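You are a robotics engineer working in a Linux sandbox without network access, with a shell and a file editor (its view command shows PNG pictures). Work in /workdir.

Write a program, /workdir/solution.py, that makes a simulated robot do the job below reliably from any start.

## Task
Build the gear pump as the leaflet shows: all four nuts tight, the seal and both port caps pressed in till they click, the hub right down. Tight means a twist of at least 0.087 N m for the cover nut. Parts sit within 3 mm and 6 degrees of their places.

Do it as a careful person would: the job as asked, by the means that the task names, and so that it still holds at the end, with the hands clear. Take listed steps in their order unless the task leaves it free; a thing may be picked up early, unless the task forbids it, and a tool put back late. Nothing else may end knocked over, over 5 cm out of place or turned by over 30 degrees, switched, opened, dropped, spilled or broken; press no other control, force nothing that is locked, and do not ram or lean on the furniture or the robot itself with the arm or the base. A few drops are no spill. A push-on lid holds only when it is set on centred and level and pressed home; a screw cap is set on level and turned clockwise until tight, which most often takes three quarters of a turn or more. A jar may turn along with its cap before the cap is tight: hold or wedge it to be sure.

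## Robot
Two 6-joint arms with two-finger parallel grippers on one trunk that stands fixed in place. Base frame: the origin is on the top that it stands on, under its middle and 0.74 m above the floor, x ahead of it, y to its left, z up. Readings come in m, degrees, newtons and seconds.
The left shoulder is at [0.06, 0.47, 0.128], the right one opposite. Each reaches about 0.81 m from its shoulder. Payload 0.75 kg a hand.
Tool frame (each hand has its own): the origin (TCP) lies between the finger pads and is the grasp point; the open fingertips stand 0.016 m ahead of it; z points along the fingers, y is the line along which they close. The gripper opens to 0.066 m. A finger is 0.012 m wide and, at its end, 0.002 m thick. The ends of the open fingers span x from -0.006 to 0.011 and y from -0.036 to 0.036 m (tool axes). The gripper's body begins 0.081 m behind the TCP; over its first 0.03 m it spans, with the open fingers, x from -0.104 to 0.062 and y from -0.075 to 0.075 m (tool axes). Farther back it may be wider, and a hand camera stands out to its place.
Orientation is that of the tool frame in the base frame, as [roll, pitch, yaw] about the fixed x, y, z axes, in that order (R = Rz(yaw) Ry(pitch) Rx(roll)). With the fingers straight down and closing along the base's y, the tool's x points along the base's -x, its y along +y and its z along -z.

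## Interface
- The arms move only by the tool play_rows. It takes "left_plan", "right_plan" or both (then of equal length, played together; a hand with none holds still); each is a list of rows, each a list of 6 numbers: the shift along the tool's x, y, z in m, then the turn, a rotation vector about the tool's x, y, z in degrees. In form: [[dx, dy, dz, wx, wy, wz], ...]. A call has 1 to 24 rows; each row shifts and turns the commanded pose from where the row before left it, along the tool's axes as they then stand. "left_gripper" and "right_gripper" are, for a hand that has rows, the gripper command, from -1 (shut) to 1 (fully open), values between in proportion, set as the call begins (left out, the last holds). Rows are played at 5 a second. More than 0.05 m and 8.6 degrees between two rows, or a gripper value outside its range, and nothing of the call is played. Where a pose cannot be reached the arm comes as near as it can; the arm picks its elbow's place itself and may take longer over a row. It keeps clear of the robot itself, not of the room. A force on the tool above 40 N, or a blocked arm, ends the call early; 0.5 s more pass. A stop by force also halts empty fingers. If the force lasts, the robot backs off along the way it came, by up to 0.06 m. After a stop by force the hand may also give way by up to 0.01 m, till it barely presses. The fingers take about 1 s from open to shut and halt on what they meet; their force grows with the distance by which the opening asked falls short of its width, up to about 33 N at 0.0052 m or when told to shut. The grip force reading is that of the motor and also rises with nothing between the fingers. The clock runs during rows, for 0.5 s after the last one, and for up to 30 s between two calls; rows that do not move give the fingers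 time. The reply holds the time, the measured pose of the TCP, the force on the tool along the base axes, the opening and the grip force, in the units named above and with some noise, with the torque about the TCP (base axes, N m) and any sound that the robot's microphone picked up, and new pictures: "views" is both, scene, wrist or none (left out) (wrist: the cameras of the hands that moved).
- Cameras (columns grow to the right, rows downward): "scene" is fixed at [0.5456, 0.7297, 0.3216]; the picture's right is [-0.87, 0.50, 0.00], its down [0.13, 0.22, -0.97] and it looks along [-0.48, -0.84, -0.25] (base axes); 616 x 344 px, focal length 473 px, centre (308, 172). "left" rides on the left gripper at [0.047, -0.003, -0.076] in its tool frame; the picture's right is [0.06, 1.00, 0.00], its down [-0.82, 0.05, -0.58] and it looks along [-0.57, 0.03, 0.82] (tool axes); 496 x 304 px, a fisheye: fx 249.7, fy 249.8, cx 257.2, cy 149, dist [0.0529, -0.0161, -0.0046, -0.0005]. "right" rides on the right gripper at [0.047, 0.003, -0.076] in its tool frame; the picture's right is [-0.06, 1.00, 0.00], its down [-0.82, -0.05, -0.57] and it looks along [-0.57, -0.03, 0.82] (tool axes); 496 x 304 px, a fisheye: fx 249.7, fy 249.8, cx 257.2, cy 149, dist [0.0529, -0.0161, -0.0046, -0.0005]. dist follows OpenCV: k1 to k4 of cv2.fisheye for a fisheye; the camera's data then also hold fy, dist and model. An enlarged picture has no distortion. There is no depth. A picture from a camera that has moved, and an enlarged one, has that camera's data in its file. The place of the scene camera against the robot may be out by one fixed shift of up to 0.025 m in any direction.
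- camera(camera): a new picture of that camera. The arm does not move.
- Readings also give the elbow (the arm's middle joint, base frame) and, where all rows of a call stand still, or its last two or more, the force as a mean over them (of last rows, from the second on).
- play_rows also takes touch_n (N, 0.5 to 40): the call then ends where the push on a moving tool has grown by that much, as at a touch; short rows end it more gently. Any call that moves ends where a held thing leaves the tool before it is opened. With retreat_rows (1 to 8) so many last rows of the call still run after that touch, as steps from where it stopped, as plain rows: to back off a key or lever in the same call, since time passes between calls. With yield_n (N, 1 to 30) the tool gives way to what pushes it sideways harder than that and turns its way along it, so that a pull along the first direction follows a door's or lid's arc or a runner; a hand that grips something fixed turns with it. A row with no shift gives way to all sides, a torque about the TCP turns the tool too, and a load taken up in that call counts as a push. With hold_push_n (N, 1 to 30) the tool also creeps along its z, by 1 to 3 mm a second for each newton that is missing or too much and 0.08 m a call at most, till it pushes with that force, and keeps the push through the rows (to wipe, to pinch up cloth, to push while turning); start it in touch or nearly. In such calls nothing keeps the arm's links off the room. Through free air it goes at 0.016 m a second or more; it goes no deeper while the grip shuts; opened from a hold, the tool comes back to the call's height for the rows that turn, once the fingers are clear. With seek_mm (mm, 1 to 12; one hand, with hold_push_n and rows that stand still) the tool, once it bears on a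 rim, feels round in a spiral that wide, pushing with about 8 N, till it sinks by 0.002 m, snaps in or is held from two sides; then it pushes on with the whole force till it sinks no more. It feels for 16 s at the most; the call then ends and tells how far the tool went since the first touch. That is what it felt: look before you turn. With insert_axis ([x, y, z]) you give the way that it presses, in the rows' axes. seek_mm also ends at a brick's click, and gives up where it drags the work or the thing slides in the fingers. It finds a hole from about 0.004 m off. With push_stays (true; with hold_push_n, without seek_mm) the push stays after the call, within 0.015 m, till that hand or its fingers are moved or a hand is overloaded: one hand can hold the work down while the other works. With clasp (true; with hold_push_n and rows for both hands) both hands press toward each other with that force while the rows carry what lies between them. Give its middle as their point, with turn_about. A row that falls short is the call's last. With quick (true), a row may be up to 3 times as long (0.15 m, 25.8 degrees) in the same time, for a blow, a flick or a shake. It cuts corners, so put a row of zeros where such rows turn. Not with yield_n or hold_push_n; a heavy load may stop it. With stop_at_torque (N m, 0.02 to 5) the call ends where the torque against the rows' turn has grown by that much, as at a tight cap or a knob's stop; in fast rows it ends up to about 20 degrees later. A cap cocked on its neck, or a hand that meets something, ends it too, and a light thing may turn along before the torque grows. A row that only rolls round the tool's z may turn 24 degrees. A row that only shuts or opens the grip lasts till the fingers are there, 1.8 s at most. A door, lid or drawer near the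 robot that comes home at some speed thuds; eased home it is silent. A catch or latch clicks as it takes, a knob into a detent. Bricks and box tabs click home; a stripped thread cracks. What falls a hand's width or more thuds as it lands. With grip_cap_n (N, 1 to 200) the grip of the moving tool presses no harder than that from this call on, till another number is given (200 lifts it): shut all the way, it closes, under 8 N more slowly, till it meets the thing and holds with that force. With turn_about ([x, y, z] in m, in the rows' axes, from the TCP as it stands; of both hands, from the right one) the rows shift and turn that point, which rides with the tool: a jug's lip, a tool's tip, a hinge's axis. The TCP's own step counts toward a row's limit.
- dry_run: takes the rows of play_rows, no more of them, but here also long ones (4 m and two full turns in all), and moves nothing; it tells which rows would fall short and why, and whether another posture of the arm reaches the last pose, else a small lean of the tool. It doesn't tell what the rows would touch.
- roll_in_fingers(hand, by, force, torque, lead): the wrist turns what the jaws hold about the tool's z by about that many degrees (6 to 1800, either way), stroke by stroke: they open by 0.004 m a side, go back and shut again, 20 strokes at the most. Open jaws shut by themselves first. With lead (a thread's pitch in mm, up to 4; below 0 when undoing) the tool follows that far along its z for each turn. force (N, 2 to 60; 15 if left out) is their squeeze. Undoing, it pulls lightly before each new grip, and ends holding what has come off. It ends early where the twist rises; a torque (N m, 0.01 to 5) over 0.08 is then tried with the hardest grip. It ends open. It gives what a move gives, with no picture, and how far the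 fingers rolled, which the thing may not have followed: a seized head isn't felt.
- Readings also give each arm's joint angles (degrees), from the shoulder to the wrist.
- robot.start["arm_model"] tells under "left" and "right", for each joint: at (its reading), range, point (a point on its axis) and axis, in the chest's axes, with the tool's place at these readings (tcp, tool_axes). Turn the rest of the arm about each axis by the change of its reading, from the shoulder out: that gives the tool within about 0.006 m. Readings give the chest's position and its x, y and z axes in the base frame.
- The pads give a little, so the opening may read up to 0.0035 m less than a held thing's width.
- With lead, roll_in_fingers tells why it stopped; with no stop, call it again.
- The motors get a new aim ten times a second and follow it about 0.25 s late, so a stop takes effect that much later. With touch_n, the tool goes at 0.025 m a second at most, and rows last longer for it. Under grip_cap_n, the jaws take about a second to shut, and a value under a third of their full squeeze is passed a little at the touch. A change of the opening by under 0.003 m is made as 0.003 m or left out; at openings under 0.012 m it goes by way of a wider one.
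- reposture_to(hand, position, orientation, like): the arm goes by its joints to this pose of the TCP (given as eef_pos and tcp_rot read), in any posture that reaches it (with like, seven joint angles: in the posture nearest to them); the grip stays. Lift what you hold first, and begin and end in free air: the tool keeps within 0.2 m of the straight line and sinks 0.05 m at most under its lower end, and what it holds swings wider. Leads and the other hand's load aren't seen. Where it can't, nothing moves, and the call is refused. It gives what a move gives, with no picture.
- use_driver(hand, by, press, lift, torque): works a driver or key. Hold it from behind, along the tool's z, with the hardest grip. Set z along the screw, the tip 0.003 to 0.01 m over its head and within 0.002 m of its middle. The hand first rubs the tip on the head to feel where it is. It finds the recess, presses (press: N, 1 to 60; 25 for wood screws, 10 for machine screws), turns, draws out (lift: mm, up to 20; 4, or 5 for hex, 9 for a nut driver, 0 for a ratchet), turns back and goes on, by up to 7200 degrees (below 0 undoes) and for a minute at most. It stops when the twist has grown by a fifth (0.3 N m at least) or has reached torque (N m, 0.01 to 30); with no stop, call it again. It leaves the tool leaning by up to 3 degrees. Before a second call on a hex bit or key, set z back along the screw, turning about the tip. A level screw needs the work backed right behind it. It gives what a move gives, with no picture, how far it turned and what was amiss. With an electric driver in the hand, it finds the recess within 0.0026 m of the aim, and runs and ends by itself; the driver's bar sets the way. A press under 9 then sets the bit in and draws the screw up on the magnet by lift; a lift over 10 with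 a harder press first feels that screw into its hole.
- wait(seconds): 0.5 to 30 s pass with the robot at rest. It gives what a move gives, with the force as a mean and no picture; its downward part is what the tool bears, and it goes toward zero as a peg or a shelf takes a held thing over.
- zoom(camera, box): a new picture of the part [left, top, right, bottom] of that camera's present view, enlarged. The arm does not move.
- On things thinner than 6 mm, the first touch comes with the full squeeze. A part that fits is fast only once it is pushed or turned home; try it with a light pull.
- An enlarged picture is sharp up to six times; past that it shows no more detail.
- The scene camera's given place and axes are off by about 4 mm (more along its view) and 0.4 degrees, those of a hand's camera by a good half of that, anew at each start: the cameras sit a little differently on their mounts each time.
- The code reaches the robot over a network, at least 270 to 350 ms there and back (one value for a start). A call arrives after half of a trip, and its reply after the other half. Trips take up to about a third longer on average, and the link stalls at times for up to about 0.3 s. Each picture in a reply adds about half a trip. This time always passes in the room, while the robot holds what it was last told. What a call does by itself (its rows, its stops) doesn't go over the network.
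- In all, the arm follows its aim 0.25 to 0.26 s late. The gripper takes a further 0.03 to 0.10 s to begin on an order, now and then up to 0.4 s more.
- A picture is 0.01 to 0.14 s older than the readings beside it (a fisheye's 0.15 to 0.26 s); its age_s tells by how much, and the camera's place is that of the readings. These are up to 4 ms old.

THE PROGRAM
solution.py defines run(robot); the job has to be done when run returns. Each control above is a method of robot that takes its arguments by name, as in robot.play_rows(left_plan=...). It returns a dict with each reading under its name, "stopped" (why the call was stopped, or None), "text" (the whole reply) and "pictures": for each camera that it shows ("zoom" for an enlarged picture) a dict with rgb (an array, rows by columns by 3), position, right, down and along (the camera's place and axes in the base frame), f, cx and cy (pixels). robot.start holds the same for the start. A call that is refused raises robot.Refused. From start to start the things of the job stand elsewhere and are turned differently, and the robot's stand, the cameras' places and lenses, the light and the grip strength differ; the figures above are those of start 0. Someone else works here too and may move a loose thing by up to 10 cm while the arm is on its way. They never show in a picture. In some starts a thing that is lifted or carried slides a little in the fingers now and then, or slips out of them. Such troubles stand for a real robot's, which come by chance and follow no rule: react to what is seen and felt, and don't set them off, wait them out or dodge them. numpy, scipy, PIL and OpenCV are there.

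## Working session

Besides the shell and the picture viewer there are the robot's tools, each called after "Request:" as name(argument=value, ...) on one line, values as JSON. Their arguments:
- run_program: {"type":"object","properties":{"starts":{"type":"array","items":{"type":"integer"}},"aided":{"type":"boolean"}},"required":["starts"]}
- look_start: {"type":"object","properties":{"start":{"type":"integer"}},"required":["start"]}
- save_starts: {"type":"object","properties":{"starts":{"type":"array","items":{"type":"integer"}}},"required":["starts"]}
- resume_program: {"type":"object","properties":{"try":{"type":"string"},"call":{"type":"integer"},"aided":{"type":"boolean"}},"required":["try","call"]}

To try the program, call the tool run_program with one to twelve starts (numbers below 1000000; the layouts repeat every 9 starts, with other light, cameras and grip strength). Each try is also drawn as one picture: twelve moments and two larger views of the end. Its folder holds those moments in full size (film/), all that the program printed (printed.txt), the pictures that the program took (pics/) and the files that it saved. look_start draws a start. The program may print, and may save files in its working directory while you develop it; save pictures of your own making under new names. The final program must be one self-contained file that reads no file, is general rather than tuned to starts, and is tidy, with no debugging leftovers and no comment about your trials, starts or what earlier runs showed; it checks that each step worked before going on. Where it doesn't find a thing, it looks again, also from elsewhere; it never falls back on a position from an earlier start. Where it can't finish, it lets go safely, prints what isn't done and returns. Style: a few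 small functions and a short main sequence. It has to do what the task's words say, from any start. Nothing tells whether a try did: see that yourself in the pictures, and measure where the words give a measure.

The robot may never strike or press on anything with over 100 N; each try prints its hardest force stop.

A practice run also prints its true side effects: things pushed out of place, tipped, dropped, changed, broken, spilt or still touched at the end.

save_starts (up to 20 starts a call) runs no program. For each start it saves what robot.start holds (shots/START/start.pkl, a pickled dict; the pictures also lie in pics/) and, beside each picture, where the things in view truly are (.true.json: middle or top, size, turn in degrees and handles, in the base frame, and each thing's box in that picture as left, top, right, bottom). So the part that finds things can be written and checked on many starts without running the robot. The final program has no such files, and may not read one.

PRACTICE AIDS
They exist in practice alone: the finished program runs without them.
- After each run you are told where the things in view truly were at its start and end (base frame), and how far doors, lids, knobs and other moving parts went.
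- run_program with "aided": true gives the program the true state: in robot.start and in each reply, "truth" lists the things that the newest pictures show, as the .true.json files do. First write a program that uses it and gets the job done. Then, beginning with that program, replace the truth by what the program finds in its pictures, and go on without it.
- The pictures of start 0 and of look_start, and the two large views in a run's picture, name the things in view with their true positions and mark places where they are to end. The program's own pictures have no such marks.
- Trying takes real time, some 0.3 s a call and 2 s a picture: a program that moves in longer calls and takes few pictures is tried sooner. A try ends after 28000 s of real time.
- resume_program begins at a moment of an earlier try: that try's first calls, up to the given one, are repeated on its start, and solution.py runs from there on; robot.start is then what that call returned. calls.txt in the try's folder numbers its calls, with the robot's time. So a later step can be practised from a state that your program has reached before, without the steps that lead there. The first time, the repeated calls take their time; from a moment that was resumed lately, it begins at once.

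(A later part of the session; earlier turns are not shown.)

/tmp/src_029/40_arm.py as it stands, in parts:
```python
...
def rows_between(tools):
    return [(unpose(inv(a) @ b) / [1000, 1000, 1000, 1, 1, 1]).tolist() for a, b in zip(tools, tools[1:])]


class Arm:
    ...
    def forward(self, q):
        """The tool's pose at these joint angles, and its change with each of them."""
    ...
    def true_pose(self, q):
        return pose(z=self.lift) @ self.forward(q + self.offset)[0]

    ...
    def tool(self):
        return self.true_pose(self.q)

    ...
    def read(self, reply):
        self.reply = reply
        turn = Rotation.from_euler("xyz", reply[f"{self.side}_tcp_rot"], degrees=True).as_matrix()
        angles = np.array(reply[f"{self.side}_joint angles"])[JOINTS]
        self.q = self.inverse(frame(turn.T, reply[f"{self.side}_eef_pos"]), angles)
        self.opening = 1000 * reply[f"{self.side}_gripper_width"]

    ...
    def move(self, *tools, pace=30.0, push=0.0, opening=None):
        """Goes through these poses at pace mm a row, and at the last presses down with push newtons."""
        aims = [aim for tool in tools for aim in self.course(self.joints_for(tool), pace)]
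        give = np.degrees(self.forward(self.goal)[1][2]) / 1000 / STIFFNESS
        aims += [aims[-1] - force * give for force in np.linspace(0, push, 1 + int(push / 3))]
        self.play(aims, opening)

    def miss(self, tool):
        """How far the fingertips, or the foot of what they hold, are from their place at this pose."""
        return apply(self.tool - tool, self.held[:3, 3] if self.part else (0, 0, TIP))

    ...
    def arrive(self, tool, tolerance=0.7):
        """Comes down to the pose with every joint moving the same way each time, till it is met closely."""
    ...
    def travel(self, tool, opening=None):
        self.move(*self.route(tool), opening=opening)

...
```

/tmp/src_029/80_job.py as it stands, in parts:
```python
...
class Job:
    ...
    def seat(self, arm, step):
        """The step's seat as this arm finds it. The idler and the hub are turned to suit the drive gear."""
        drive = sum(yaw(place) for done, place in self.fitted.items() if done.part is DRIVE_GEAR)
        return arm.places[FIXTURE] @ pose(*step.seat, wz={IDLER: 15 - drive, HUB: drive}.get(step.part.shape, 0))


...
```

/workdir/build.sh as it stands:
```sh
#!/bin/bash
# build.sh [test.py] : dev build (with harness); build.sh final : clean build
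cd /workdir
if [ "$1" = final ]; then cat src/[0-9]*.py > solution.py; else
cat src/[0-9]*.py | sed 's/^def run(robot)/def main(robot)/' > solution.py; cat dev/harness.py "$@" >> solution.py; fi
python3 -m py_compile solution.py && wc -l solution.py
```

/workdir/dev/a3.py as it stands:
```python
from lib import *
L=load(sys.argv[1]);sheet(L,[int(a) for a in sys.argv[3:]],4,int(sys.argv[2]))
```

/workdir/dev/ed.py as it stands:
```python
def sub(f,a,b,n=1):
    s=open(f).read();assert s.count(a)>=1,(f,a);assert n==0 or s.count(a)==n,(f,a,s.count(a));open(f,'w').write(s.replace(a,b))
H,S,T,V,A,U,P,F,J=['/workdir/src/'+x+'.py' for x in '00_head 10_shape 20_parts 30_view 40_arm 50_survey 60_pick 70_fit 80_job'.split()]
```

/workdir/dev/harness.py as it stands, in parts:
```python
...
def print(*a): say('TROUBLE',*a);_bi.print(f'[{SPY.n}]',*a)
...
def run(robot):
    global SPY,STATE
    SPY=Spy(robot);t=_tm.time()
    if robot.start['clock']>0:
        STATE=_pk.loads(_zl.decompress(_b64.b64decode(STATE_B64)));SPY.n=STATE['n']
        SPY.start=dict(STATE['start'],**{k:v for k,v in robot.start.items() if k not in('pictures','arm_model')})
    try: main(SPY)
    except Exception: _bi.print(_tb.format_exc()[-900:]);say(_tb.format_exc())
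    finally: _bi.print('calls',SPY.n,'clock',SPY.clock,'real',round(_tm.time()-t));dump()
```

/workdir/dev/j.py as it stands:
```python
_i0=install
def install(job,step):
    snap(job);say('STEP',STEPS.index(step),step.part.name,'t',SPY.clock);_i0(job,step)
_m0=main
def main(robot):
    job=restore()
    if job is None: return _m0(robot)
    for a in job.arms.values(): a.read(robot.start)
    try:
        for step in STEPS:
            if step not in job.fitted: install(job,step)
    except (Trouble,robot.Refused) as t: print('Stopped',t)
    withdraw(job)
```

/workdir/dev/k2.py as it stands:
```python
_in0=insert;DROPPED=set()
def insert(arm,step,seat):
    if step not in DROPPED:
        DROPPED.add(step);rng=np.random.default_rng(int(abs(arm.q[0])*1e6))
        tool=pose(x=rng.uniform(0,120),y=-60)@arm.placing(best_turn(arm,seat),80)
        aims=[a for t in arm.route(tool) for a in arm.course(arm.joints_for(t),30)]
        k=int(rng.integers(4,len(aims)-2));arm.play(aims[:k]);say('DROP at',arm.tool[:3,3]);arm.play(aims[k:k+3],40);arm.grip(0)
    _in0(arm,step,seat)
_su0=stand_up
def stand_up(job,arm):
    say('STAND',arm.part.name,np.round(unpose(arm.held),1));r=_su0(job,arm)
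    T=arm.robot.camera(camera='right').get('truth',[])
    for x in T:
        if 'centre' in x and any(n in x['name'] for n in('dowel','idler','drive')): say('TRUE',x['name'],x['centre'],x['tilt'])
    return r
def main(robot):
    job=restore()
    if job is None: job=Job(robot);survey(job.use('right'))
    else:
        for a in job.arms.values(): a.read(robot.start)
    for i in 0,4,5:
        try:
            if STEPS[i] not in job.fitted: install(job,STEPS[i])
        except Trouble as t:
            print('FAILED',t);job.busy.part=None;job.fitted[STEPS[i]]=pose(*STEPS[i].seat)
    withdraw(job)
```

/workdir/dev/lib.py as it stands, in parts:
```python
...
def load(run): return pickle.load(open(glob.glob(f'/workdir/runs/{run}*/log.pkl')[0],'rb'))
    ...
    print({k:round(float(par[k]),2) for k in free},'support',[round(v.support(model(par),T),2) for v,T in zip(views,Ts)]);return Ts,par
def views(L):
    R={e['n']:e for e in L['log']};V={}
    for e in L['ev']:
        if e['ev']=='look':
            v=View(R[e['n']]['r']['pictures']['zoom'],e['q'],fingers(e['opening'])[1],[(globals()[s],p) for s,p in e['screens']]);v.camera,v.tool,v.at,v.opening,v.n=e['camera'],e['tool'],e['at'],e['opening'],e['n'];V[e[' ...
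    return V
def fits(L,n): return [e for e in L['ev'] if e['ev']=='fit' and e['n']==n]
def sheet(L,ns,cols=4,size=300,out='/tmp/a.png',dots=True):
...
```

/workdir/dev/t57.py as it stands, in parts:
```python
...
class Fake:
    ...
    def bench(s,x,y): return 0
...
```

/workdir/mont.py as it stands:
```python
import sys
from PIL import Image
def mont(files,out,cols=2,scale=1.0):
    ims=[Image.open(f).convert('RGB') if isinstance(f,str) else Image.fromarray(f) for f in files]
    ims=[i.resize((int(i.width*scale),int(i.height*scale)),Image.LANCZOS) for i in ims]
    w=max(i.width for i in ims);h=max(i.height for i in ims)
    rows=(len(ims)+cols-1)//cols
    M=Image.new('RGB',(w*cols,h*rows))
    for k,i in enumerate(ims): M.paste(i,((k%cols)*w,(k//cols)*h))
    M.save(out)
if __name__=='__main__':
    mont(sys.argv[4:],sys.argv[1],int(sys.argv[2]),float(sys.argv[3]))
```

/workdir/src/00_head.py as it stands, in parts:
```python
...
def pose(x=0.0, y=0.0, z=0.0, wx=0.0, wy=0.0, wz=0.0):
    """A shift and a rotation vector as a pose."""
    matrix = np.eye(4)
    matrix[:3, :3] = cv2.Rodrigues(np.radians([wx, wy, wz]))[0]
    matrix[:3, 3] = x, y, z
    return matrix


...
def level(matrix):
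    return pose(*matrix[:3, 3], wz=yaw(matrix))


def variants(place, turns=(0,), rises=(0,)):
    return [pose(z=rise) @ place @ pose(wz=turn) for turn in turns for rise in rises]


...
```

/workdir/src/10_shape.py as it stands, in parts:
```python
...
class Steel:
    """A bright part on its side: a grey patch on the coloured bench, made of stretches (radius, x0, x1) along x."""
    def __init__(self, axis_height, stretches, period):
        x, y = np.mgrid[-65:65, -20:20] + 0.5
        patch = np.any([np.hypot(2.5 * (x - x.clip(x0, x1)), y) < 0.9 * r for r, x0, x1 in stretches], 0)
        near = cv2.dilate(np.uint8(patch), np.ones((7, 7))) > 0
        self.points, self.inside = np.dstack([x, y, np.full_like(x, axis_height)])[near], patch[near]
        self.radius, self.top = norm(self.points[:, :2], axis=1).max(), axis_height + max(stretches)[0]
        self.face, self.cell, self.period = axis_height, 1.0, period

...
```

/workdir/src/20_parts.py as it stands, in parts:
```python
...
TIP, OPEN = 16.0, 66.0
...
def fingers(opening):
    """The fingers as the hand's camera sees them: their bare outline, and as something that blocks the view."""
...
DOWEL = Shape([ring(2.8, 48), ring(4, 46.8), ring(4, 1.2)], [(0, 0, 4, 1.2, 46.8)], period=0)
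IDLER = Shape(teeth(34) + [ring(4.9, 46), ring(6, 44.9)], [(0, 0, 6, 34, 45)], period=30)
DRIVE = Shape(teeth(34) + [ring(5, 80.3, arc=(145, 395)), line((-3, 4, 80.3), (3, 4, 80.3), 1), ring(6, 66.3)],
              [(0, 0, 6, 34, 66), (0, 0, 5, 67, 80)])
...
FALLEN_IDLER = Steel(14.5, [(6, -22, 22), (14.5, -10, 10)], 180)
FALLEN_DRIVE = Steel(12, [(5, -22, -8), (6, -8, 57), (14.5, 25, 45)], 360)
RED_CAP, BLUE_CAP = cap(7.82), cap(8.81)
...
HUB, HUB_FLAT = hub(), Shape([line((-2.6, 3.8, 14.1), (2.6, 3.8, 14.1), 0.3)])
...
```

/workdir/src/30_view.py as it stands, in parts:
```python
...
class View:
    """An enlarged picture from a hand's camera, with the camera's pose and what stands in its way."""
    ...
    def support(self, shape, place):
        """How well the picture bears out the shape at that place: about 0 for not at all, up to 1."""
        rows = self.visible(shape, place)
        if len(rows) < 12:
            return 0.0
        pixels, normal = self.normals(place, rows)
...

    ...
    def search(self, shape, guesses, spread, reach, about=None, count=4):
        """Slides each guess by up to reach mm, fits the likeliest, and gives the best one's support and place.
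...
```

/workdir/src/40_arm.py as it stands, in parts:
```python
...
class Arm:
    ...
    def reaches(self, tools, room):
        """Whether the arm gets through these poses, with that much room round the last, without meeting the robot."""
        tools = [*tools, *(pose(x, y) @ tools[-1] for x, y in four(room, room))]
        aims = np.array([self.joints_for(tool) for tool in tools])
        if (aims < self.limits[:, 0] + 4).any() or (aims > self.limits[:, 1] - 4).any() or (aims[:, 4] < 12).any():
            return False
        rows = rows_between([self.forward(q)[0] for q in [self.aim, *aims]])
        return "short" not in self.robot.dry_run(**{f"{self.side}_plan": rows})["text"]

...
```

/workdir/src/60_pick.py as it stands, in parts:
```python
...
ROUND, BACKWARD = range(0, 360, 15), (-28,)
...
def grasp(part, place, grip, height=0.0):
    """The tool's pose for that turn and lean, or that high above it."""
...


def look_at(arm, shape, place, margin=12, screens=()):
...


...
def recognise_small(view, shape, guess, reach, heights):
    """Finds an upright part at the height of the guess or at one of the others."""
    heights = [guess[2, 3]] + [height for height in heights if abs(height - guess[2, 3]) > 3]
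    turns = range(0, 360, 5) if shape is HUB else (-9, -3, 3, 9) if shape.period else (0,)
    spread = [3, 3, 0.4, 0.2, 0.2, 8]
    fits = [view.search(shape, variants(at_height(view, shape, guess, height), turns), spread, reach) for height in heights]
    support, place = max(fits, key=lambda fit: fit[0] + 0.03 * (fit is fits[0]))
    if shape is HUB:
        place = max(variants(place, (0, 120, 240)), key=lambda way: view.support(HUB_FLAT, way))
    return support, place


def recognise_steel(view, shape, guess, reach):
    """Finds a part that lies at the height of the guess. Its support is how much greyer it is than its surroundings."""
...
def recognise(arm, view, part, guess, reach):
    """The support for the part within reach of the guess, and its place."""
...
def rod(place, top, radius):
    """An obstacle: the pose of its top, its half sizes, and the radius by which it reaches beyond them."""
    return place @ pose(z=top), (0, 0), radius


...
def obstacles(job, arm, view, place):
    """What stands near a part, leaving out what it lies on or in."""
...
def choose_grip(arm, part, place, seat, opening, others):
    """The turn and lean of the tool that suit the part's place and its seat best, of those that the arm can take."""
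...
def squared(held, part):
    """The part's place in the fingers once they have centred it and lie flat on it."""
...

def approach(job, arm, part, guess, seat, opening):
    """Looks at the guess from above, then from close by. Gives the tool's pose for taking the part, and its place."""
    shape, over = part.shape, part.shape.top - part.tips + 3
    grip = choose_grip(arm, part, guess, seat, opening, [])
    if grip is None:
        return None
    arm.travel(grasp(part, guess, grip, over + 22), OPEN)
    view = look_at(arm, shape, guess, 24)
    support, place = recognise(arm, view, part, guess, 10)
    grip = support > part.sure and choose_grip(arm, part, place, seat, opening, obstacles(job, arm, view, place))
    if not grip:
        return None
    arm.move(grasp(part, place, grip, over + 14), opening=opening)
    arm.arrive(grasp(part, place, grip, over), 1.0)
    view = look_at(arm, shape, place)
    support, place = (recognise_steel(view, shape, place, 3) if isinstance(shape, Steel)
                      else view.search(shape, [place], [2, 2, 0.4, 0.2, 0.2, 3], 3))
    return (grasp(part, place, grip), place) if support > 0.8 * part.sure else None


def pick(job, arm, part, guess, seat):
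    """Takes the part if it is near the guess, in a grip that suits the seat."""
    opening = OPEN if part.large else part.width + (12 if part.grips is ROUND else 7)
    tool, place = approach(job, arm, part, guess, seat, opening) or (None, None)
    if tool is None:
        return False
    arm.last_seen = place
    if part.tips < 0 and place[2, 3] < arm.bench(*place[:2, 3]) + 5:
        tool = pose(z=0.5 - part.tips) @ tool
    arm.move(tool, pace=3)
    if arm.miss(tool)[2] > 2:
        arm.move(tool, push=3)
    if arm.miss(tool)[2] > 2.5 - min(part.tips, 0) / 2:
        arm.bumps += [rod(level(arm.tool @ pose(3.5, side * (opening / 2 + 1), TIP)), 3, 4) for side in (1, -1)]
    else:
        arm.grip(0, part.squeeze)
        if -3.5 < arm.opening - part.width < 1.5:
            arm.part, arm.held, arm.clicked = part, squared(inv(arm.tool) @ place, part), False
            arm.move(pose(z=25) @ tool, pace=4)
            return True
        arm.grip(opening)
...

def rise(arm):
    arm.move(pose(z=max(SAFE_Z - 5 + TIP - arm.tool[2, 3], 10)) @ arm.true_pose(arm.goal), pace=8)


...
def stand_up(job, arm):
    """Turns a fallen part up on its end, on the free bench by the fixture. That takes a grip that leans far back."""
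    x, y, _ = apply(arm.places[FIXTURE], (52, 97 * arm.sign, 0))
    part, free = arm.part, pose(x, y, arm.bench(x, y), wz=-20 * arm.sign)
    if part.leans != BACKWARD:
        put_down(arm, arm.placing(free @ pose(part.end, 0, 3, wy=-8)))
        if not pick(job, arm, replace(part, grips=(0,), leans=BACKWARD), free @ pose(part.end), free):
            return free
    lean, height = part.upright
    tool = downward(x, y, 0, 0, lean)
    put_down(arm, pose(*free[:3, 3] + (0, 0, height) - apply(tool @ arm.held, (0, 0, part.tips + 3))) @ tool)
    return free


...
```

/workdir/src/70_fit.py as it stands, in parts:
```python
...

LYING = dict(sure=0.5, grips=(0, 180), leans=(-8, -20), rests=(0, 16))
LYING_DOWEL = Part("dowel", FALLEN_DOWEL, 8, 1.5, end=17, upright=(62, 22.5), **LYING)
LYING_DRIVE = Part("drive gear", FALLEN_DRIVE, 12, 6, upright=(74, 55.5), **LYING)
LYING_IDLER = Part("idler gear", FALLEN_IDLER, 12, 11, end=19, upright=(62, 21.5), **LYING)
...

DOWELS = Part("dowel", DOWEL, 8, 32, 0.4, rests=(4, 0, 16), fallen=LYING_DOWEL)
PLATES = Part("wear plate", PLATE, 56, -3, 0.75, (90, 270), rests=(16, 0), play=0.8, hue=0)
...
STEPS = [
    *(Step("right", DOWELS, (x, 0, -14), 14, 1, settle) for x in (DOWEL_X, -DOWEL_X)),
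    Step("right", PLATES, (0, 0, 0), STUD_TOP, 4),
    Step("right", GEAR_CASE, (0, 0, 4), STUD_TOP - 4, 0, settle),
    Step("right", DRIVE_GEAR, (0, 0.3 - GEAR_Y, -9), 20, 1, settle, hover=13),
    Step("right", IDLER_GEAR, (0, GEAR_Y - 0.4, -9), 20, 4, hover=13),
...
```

```bash
cd /workdir; for s in 2 3 5 7; do echo "== $s"; grep -m1 -B7 "passed its limit" runs/031_start$s/trace.txt | cut -c1-140; done; echo; awk '/^STAND drive/{c++} c==3' runs/031_start5/trace.txt | cut -c1-130 | sed -n 1,26p
```

```text
== 2
  1012 reach False 3 [ 27. -62.  11.] q [ 99.  21. 103. -13.  57. -78.]
  1013 reach False 3 [ 27. -62.  10.] q [105.  23. 101. -25.  61. -66.]
  1014 reach True 7 [ 71. -62.  11.] q [ 84.  20. 103.   6.  56.  77.]
  GRIP idler gear (180, -8) clear -3.41 cpu 0.22
  1015 t2221.4 r mv [ 70.8 -62.2  45.6] err [ 0.4 -1.9 -2.2] [-0.5 -0.2  0.2] F [0.3, -6.6, -0.4] w 19.3 
  1016 t2224.5 r ARR [ 70.8 -62.2  31.6] err [ 0.5  0.8 -0.1] [ 0.3 -0.2  0.4] F [1.3, 0.5, 1.5] w 19.3 
  1017 look f698
   # 1018 play_rows stops so far: 1, the hardest at 40 N | stopped in row 13 (right hand): the force on the tool passed its limit at 40 N (t
== 3
  146 reach True 7 [ 220. -121.   -0.] q [ 68.  21. 104.  -4.  59. -32.]
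  GRIP dowel (180, -8) clear 9.0 cpu 0.02
  148 t306.7 r mv [ 220.2 -120.6   31.4] err [-1.6  0.   0.8] [-0.   0.4  0.1] F [0.5, 0.5, 3.1] w 65.9 
  149 look f604
  150 reach True 7 [ 216. -125.   -1.] q [ 71.  28.  96.  -9.  72. -27.]
  GRIP dowel (180, -20) clear 1.62 cpu 0.02
  151 t309.8 r mv [ 216.2 -124.8   22.8] err [-1.9  0.2 -1. ] [0.1 0.4 0.1] F [-2.2, -6.3, 1.2] w 14.4 
   # 156 play_rows stops so far: 1, the hardest at 43 N | stopped in row 12 (right hand): the force on the tool passed its limit at 43 N (th
== 5
  719 reach True 7 [ 232. -259.    2.] q [ 55.   3. 131.  -8.  52. -39.]
  GRIP dowel (180, -8) clear 9.0 cpu 0.03
  720 t1269.1 r mv [ 232.4 -259.5   33.2] err [-0.4 -0.4  0.5] [ 0.1 -0.1 -0.3] F [1.2, -1.2, 2.6] w 65.5 
  721 look f597
  722 reach True 7 [ 233. -260.    2.] q [ 55.   3. 131.  -8.  52. -39.]
  GRIP dowel (180, -8) clear 9.0 cpu 0.02
  723 t1271.5 r mv [ 233.3 -259.5   25.2] err [ 0.4 -0.7 -0.4] [-0.   0.1 -0.5] F [0.4, 2.6, 2.4] w 15.2 
   # 726 play_rows stops so far: 1, the hardest at 42 N | stopped in row 9 (right hand): the force on the tool passed its limit at 42 N (the
== 7
  65 reach True 7 [ 223. -141.    3.] q [ 60.  17. 110.   6.  58.  44.]
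  GRIP dowel (180, -8) clear 9.0 cpu 0.02
  67 t143.1 r mv [ 223.2 -140.7   34.2] err [0.4 1.1 0.9] [ 0.1  0.  -0.4] F [0.2, 1.1, 2.0] w 66.1 
  68 look f590
  69 reach True 7 [ 227. -143.    3.] q [ 59.  17. 110.   5.  58.  44.]
  GRIP dowel (180, -8) clear 9.0 cpu 0.01
  70 t145.3 r mv [ 227.2 -142.7   26.2] err [-0.   1.8  0.5] [ 0.3 -0.1 -0.3] F [0.6, 0.9, 2.7] w 14.6 
   # 74 play_rows stops so far: 1, the hardest at 42 N | stopped in row 11 (right hand): the force on the tool passed its limit at 42 N (the

STAND drive gear [  2.    0.   21.9   0.  172.3  -0. ]
   # 1175 play_rows stops so far: 3, the hardest at 42 N
  1175 t2229.0 r mv [166.8 -78.6  32.7] err [-0.7 -0.5  0.3] [-0.2 -0.1 -0.2] F [-0.3, 0.1, 1.1] w 11.0 
   # 1176 play_rows stops so far: 3, the hardest at 42 N
  1176 t2233.7 r mv [166.8 -78.6   7.7] err [-0.7  0.3  0.4] [-0.2 -0.1 -0.4] F [-0.3, 0.2, 0.8] w 11.0 
   # 1177 play_rows stops so far: 3, the hardest at 42 N
  1177 grip 32.0 -> w 32.0 f 0.1 [165.4 -78.5   7.8]
   # 1178 play_rows stops so far: 3, the hardest at 42 N
  1178 t2240.3 r mv [166.8 -78.6 115. ] err [-0.3 -0.  -1.7] [-0.3 -0.  -0.4] F [-0.2, 1.6, -3.0] w 32.0 
  1179 reach False 7 [162. -80.   3.] q [ 89.  15. 118. -41.  43. -81.]
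  1180 reach False 3 [162. -80.   3.] q [ 89.  15. 118. -41.  43. -81.]
  GRIP drive gear None clear None cpu 0.11
  PICK drive gear False
TRUE drive gear [0.177, -0.078, 0.015] 90
TRUE idler gear [0.069, -0.21, 0.027] 0
TRUE dowel pin [0.206, -0.046, 0.004] 90
TRUE dowel pin [0.02, -0.178, 0.028] 0
   # 1182 play_rows stops so far: 3, the hardest at 42 N
  1182 t2246.0 r mv [ 165.  -129.2  220. ] err [ 0.7  0.4 -1.1] [-0.  -0.1  0.1] F [-0.7, -0.2, -2.5] w 66.0 
  1183 look f772
    search@1183 DRIVE [ 151.3 -120.5    2.8   44.7] d [-0.7  1.5 -0.  -0.   0.   1.7] sup 0.12
    search@1183 DRIVE [ 151.8 -122.9   16.6   43.6] d [-0.1  2.2 -0.  -0.  -0.   0.6] sup 0.11
    search@1183 DRIVE [ 151.7 -122.7   14.8   44. ] d [-0.9  1.7 -0.  -0.  -0.   1. ] sup 0.12
    search@1183 DRIVE [ 151.3 -120.9    4.6   44.6] d [-1.3  1.2  0.  -0.1  0.   1.6] sup 0.13
    search@1183 DRIVE [ 152.7 -122.9    0.6   47.7] d [-2.2 -2.  -0.   0.  -0.1  4.7] sup 0.11
    search@1183 DRIVE [ 152.8 -119.3   -1.2   41.8] d [ 0.3  0.4 -0.   0.  -0.  -1.2] sup 0.12
```

```bash
cd /workdir; awk '/^STAND drive/{c++} c==1' runs/031_start1/trace.txt | cut -c1-130 | sed -n 1,16p; grep -B9 -m1 "held thing left" runs/031_start7/trace.txt | cut -c1-130;  grep -B6 -m1 "out of reach" runs/031_start5/trace.txt | cut -c1-330; cd dev; cat > t63.py <<'E'
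from lib import *
for d in sorted(glob.glob('/workdir/runs/029_*'))[::2]+sorted(glob.glob('/workdir/runs/031_*')):
    L=load(d.split('/')[-1]);V=views(L);best={}
    for e in L['ev']:
        if e['ev']=='fit' and e['shape'] in('DRIVE','IDLER','DOWEL') and e['place'][1,3]<-60:
            v=V[e['n']];S=globals()[e['shape']];s=v.support(S,e['place']);p=e['place'][:2,3]
            where='dr' if norm(p-(69,-275))<20 else 'id' if norm(p-(69,-210))<20 else 'do' if min(norm(p-(20,-178)),norm(p-(20,-242)))<20 else '??'
            key=(e['shape'],where,'far' if v.tool[2,3]>200 else 'near')
            if s>best.get(key,(0.45,))[0]: best[key]=(s,0 if S is DOWEL else v.support(IDLER if S is DRIVE else DRIVE,e['place']))
    print(d[-12:],' '.join(f"{k[0][:2]}@{k[1]}/{k[2][0]} {s:.2f}"+(f"({r:.2f})" if r else '') for k,(s,r) in sorted(best.items())))
E
python3 t63.py
```

```text
STAND drive gear [  2.1   0.   20.1   0.  172.   -0. ]
  948 t2082.4 r mv [178.1 -83.4  30.8] err [ 1.7 -2.7 -2.6] [0.  0.1 0.1] F [0.2, 0.4, 0.5] w 10.8 
  949 t2087.1 r mv [178.1 -83.4   5.8] err [ 2.2 -0.6  0.4] [ 0.1  0.1 -0.1] F [-0.3, -0.3, 3.7] w 10.9 
  950 grip 32.0 -> w 31.8 f 0.0 [179.7 -84.2   6.2]
  951 t2094.1 r mv [178.1 -83.4 114.6] err [ 1.3 -1.5 -2.3] [-0.3  0.3 -0. ] F [-0.8, 0.8, -2.8] w 31.8 
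  952 reach True 7 [174. -85.   3.] q [ 87.  14. 120. -38.  43. -85.]
  GRIP drive gear (0, -28) clear 9.0 cpu 0.04
  954 t2104.3 r mv [173.6 -85.1  48.8] err [ 0.4 -0.1  0. ] [ 0.4  0.2 -0.4] F [1.4, 1.0, 2.0] w 65.8 
  955 look f406
  PICK drive gear False
TRUE drive gear [0.182, -0.089, 0.015] 90
TRUE idler gear [0.069, -0.21, 0.027] 0
TRUE dowel pin [0.181, -0.066, 0.004] 90
TRUE dowel pin [0.02, -0.178, 0.028] 0
  958 t2113.2 r mv [ 176.1 -134.2  220. ] err [ 1.3 -1.5 -2. ] [-0.1 -0.3  0.1] F [0.6, 0.6, -1.8] w 65.8 
  959 look f777
   # 368 play_rows stops so far: 4, the hardest at 44 N
  368 t765.3 r mv [  98.2 -261.2   61.4] err [ 0.2 -1.8 -1.5] [-0.5  0.  -0.2] F [-0.1, -5.5, -1.0] w 19.0 
   # 369 play_rows stops so far: 4, the hardest at 44 N
  369 t768.0 r ARR [  98.2 -261.2   47.4] err [ 0.1 -0.1  0. ] [-0.1  0.1 -0.2] F [2.3, 2.0, 2.4] w 19.0 
  370 look f679
   # 371 play_rows stops so far: 4, the hardest at 44 N
  371 t771.8 r mv [  97.9 -261.5   26.4] err [-0.5  0.9 -0.1] [-0.1  0.1 -0.4] F [0.8, 1.4, 3.2] w 19.0 
   # 372 play_rows stops so far: 4, the hardest at 44 N
  372 grip 0.0 -> w 9.2 f 28.9 [  98.  -261.    26.1]
   # 373 play_rows stops so far: 4, the hardest at 44 N | stopped in row 3 (right hand): the held thing left the tool; the command
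  345 reach False 7 [165. 142.  47.] q [ 80.  72.  -1.  -1. 108. -24.]
  345 reach False 7 [167. 142.  47.] q [ 80.  70.   4.  -1. 106.  21.]
  345 reach False 7 [164. 142.  47.] q [ 80.  72.  -1.  -1. 108. -39.]
  345 reach False 7 [166. 142.  46.] q [ 81.  74.  -1.  -3. 121.  -9.]
  346 reach True 7 [166. 142.  48.] q [ 79.  51.  42.   1.  74. -10.]
  GRIP dowel (270, 14) clear 9.0 cpu 0.82
   # 347 play_rows right hand out of reach, approached as far as the arm can: row 11 (row 11: the arm is stretched; short by 0.008 m and 1.0 degrees)bash: 11124 Killed                     python3 t63.py
```

```bash
cd /workdir/dev; python3 - <<'E'
from ed import *
a=open('lib.py').read();i=a.index('def views(L)');j=a.index('def fits(')
a=a[:i]+'''class views:
    def __init__(s,L): s.R={e['n']:e for e in L['log']};s.E={e['n']:e for e in L['ev'] if e['ev']=='look'};s.C={}
    def __iter__(s): return iter(s.E)
    def __getitem__(s,n):
        if n not in s.C:
            if len(s.C)>60: s.C.pop(next(iter(s.C)))
            e=s.E[n];v=View(s.R[n]['r']['pictures']['zoom'],e['q'],fingers(e['opening'])[1],[(globals()[k],p) for k,p in e['screens']]);v.camera,v.tool,v.at,v.opening,v.n=e['camera'],e['tool'],e['at'],e['opening'],n;s.C[n]=v
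        return s.C[n]
'''+a[j:]
open('lib.py','w').write(a)
E
du -sh ../runs; df -h /workdir | tail -1; timeout 560 python3 t63.py; python3 a3.py 031_start1 300 955 959
```

```text
11G	../runs
/dev/vda        252G   12G   70G  15% /
029_start300 DO@do/n 0.80 DR@dr/n 0.87(0.54) ID@id/n 0.77(0.44)
029_start302 DO@do/n 0.80 DR@dr/n 0.78(0.46) ID@id/n 0.75(0.45)
029_start304 DO@do/n 0.78 DR@dr/n 0.84(0.50) ID@id/n 0.76(0.50)
029_start306 DO@do/n 0.77 DR@dr/n 0.80(0.44) ID@id/n 0.74(0.48)
029_start308 DO@do/n 0.83 DR@dr/n 0.83(0.51) ID@id/n 0.75(0.43)
029_start310 DO@do/n 0.76 DR@dr/n 0.78(0.46) ID@id/n 0.71(0.41)
s/031_start0 DO@??/f 0.59 DO@??/n 0.47 DO@do/f 0.58 DO@do/n 0.82 DR@dr/f 0.82(0.57) DR@dr/n 0.85(0.52) DR@id/f 0.70(0.78) ID@??/f 0.80(0.51) ID@??/n 0.76(0.43) ID@id/n 0.78(0.51)
s/031_start1 DO@??/f 0.50 DO@do/n 0.75 DR@dr/n 0.85(0.51) DR@id/f 0.83(0.76) DR@id/n 0.53(0.81) ID@??/f 0.47(0.46)
s/031_start2 DO@??/f 0.55 DO@do/n 0.72 DR@dr/n 0.86(0.54) DR@id/f 0.55(0.84) DR@id/n 0.60(0.81)
s/031_start3 DO@??/f 0.55 DO@??/n 0.53 DO@do/n 0.83 DR@??/f 0.73(0.47) DR@??/n 0.75(0.50) DR@dr/n 0.83(0.50) DR@id/f 0.72(0.77) DR@id/n 0.52(0.78) ID@??/f 0.78(0.38) ID@??/n 0.74(0.30) ID@id/f 0.83(0.48) ID@id/n 0.78(0.46)
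s/031_start4 DO@??/f 0.57 DO@do/f 0.56 DO@do/n 0.79 DR@??/f 0.74(0.53) DR@??/n 0.72(0.40) DR@dr/n 0.78(0.45) DR@id/f 0.70(0.77) ID@??/n 0.70(0.39) ID@id/f 0.70(0.47) ID@id/n 0.68(0.37)
s/031_start5 DO@??/f 0.67 DO@??/n 0.52 DO@do/n 0.76 DR@??/f 0.76(0.50) DR@??/n 0.77(0.53) DR@dr/n 0.76(0.45) DR@id/f 0.82(0.75) DR@id/n 0.47(0.74) ID@id/n 0.74(0.43)
s/031_start6 DO@??/f 0.60 DO@??/n 0.54 DO@do/f 0.58 DO@do/n 0.74 DR@??/f 0.79(0.50) DR@??/n 0.79(0.50) DR@dr/n 0.80(0.45) ID@??/f 0.79(0.49) ID@??/n 0.75(0.44) ID@id/n 0.76(0.43)
s/031_start7 DO@??/f 0.56 DO@??/n 0.50 DO@do/n 0.81 DR@dr/n 0.83(0.47) DR@id/f 0.53(0.79) DR@id/n 0.54(0.80) ID@??/f 0.61(0.62)
s/031_start8 DO@??/f 0.57 DO@??/n 0.50 DO@do/n 0.78 DR@dr/n 0.86(0.55) DR@id/f 0.76(0.79) DR@id/n 0.50(0.78) ID@??/f 0.52(0.79)
```

View /tmp/a.png

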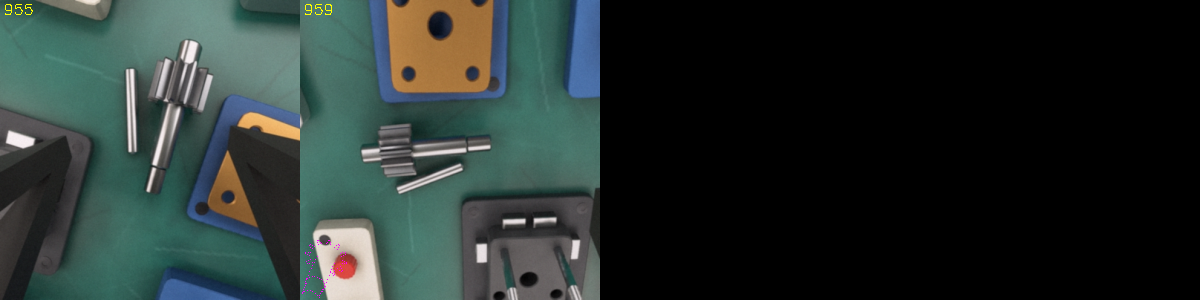

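```bash
cd /workdir/dev; cat > e5.py <<'E'
from ed import *
sub(A,'''        rows = rows_between([self.forward(q)[0] for q in [self.aim, *aims]])
        return "short"''','''        halves = [q for a, b in zip([self.aim, *aims], aims) for q in ((a + b) / 2, b)]
        rows = rows_between([self.forward(q)[0] for q in [self.aim, *halves]])
        return "short"''')
sub(S,"norm(self.points[:, :2], axis=1).max(), axis_height + max(stretches)[0]","norm(self.points[:, :2], axis=1).max(), max(2 * axis_height, 22)")
sub(T,"FALLEN_DRIVE = Steel(12,","FALLEN_DRIVE = Steel(14.5,")
sub(P,'''        place = max(variants(place, (0, 120, 240)), key=lambda way: view.support(HUB_FLAT, way))
    return support, place''','''        place = max(variants(place, (0, 120, 240)), key=lambda way: view.support(HUB_FLAT, way))
    rival = {DRIVE: IDLER, IDLER: DRIVE}.get(shape)
    return support * (rival is None or support > view.support(rival, place)), place''')
a=open(P).read();i=a.index('def approach');j=a.index('def rise')
a=a[:i]+'''def approach(job, arm, part, guess, seat, opening):
    """Looks at the guess from above, then from close by. Gives the part's place and a grip for it."""
    shape, over = part.shape, part.shape.top - part.tips + 3
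    grip = choose_grip(arm, part, guess, seat, opening, [])
    if grip is None:
        return None
    arm.travel(grasp(part, guess, grip, over + 22), OPEN)
    view = look_at(arm, shape, guess, 24)
    support, place = recognise(arm, view, part, guess, 10)
    grip = support > part.sure and choose_grip(arm, part, place, seat, opening, obstacles(job, arm, view, place))
    if not grip:
        return None
    arm.move(grasp(part, place, grip, over + 14), opening=opening)
    arm.arrive(grasp(part, place, grip, over), 1.0)
    view = look_at(arm, shape, place)
    support, place = (recognise_steel(view, shape, place, 3) if isinstance(shape, Steel)
                      else view.search(shape, [place], [2, 2, 0.4, 0.2, 0.2, 3], 3))
    return (place, grip) if support > 0.8 * part.sure else None


def descend(arm, part, place, grip):
    """Brings the open fingers down round the part in short moves. Notes where they met something, if they did."""
    on_bench = part.tips < 0 and place[2, 3] < arm.bench(*place[:2, 3]) + 5
    for height in np.arange(0, part.shape.top - part.tips, 9)[::-1] + on_bench * (0.5 - part.tips):
        tool = grasp(part, place, grip, height)
        arm.move(tool, pace=3)
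        if 2 < arm.miss(tool)[2] < 6:
            arm.move(tool, push=3)
        if arm.miss(tool)[2] > 2.5 - min(part.tips, 0) / 2:
            arm.bumps += [rod(level(arm.tool @ pose(3.5, side * (arm.opening / 2 + 1), TIP)), 3, 4) for side in (1, -1)]
            return False
    return True


def pick(job, arm, part, guess, seat):
    """Takes the part if it is near the guess, in a grip that suits the seat."""
    opening = OPEN if part.large else part.width + (12 if part.grips is ROUND else 7)
    place, grip = approach(job, arm, part, guess, seat, opening) or (None, None)
    if grip is None:
        return False
    arm.last_seen = place
    if descend(arm, part, place, grip):
        arm.grip(0, part.squeeze)
        if -3.5 < arm.opening - part.width < 1.5:
            arm.part, arm.held, arm.clicked = part, squared(inv(arm.tool) @ place, part), False
            arm.move(pose(z=25) @ arm.true_pose(arm.goal), pace=4)
            return True
        arm.grip(opening)
    arm.move(pose(z=part.shape.top - part.tips + 5) @ grasp(part, place, grip), pace=5)
    return False


'''+a[j:]
open(P,'w').write(a)
sub(P,"pose(part.end, 0, 3, wy=-8)","pose(part.end, 0, 4, wy=-4)")
sub(F,"LYING = dict(sure=0.5, grips=(0, 180), leans=(-8, -20), rests=(0, 16))","LYING = dict(sure=0.45, grips=(0, 180), leans=(-8, -20), rests=(0, 17))")
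sub(F,"FALLEN_DOWEL, 8, 1.5, end=17,","FALLEN_DOWEL, 8, 2, pad=0, end=19,")
sub(F,"upright=(74, 55.5)","upright=(68, 55.5)")
sub(F,'DOWEL, 8, 32, 0.4,','DOWEL, 8, 32, 0.5,')
sub('k2.py',"    for i in 0,4,5:\n","    for i in ORDER:\n")
sub('k2.py',"        except Trouble as t:\n            print('FAILED',t);job.busy.part=None;job.fitted[STEPS[i]]=pose(*STEPS[i].seat)\n","        except Trouble as t:\n            print('FAILED',t);return\n")
open('k2.py','a').write('''ORDER=0,4
_p0=pick
class Enough(Exception): pass
def pick(*a):
    if SPY.n>CAP: raise Enough()
    return _p0(*a)
CAP=420
''')
E
python3 e5.py; cd ..; grep -n "TRUE" runs/031_start[3568]/trace.txt | grep "drive" | grep -v 0.069 | cut -c1-80 | head -8; awk '/^STAND drive/{c++} c==1' runs/031_start6/trace.txt | cut -c1-130 | grep -B7 -A4 "PICK drive gear True" | head -16
```

```text
runs/031_start3/trace.txt:1986:TRUE drive gear [0.176, -0.083, 0.041] 0
runs/031_start3/trace.txt:2455:TRUE drive gear [0.115, 0.002, 0.062] 0
runs/031_start3/trace.txt:2521:TRUE drive gear [0.115, 0.002, 0.062] 0
runs/031_start3/trace.txt:2605:TRUE drive gear [0.115, 0.002, 0.062] 0
runs/031_start3/trace.txt:2688:TRUE drive gear [0.115, 0.002, 0.062] 0
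runs/031_start3/trace.txt:2774:TRUE drive gear [0.115, 0.002, 0.062] 0
runs/031_start3/trace.txt:2872:TRUE drive gear [0.115, 0.002, 0.062] 0
runs/031_start3/trace.txt:2958:TRUE drive gear [0.115, 0.002, 0.062] 0
  GRIP drive gear (0, -28) clear 0.72 cpu 0.02
  605 t1149.6 r mv [164.6 -81.9  41. ] err [-2.5  0.9 -1.8] [-0.4  0.1  0.4] F [0.4, -0.2, 1.5] w 19.0 
  608 t1159.7 r ARR [164.6 -81.9  27. ] err [0.9 0.9 0.5] [ 0.4 -0.2  0.1] F [1.5, -0.5, 2.6] w 19.0 
  609 look f383
  610 t1164.0 r mv [164.8 -81.8   3.5] err [-0.4 -0.8 -0. ] [ 0.1  0.1 -0.2] F [-0.4, -2.3, 0.3] w 19.0 
  611 grip 0.0 -> w 11.0 f 33.0 [164.2 -82.9   3.3]
  612 t1168.4 r mv [164.8 -81.8  28.5] err [ 0.  -1.  -2.7] [-0.2 -0.1  0.3] F [0.5, 0.2, -5.4] w 11.0 
  PICK drive gear True
  614 t1176.3 r mv [161.1 -83.2  83.9] err [ 1.8 -0.5 -1.8] [-0.5 -0.7  0. ] F [0.0, 0.6, 1.8] w 11.0 
  615 t1181.3 r mv [161.1 -83.2  58.9] err [ 1.3 -1.4  0.7] [-0.5 -0.2 -0.1] F [-2.1, -4.3, 7.1] w 11.0 
  616 grip 32.0 -> w 32.0 f 0.1 [162.3 -84.9  55.9]
  617 t1186.5 r mv [161.1 -83.2 129.6] err [ 2.3 -1.2 -5.8] [-0.9 -0.9 -0.3] F [0.0, 1.2, -3.5] w 32.0 
--
  626 t1206.8 r mv [170.1 -82.   96.2] err [-1.3  0.6 -0.6] [ 0.  -0.2  0.2] F [-0.1, 0.9, 2.8] w 24.2 
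  628 t1213.4 r ARR [170.1 -82.   82.2] err [ 0.4  0.1 -0.3] [-0.2 -0.2 -0. ] F [0.7, -0.1, 3.2] w 24.2 
  629 look f624
```

```bash
cd /workdir; sed -i 's/^ORDER=0,4$/ORDER=0,4,5/; s/^CAP=420/CAP=480/' dev/k2.py; sed -i 's/^    except Exception: _bi.print(_tb.format_exc()\[-900:\])/    except Exception: _bi.print(_tb.format_exc()[-250:])/' dev/harness.py; rm -rf runs/01* runs/020* runs/021* runs/022*; ./build.sh dev/j.py dev/k2.py
```

```text
1475 solution.py
```

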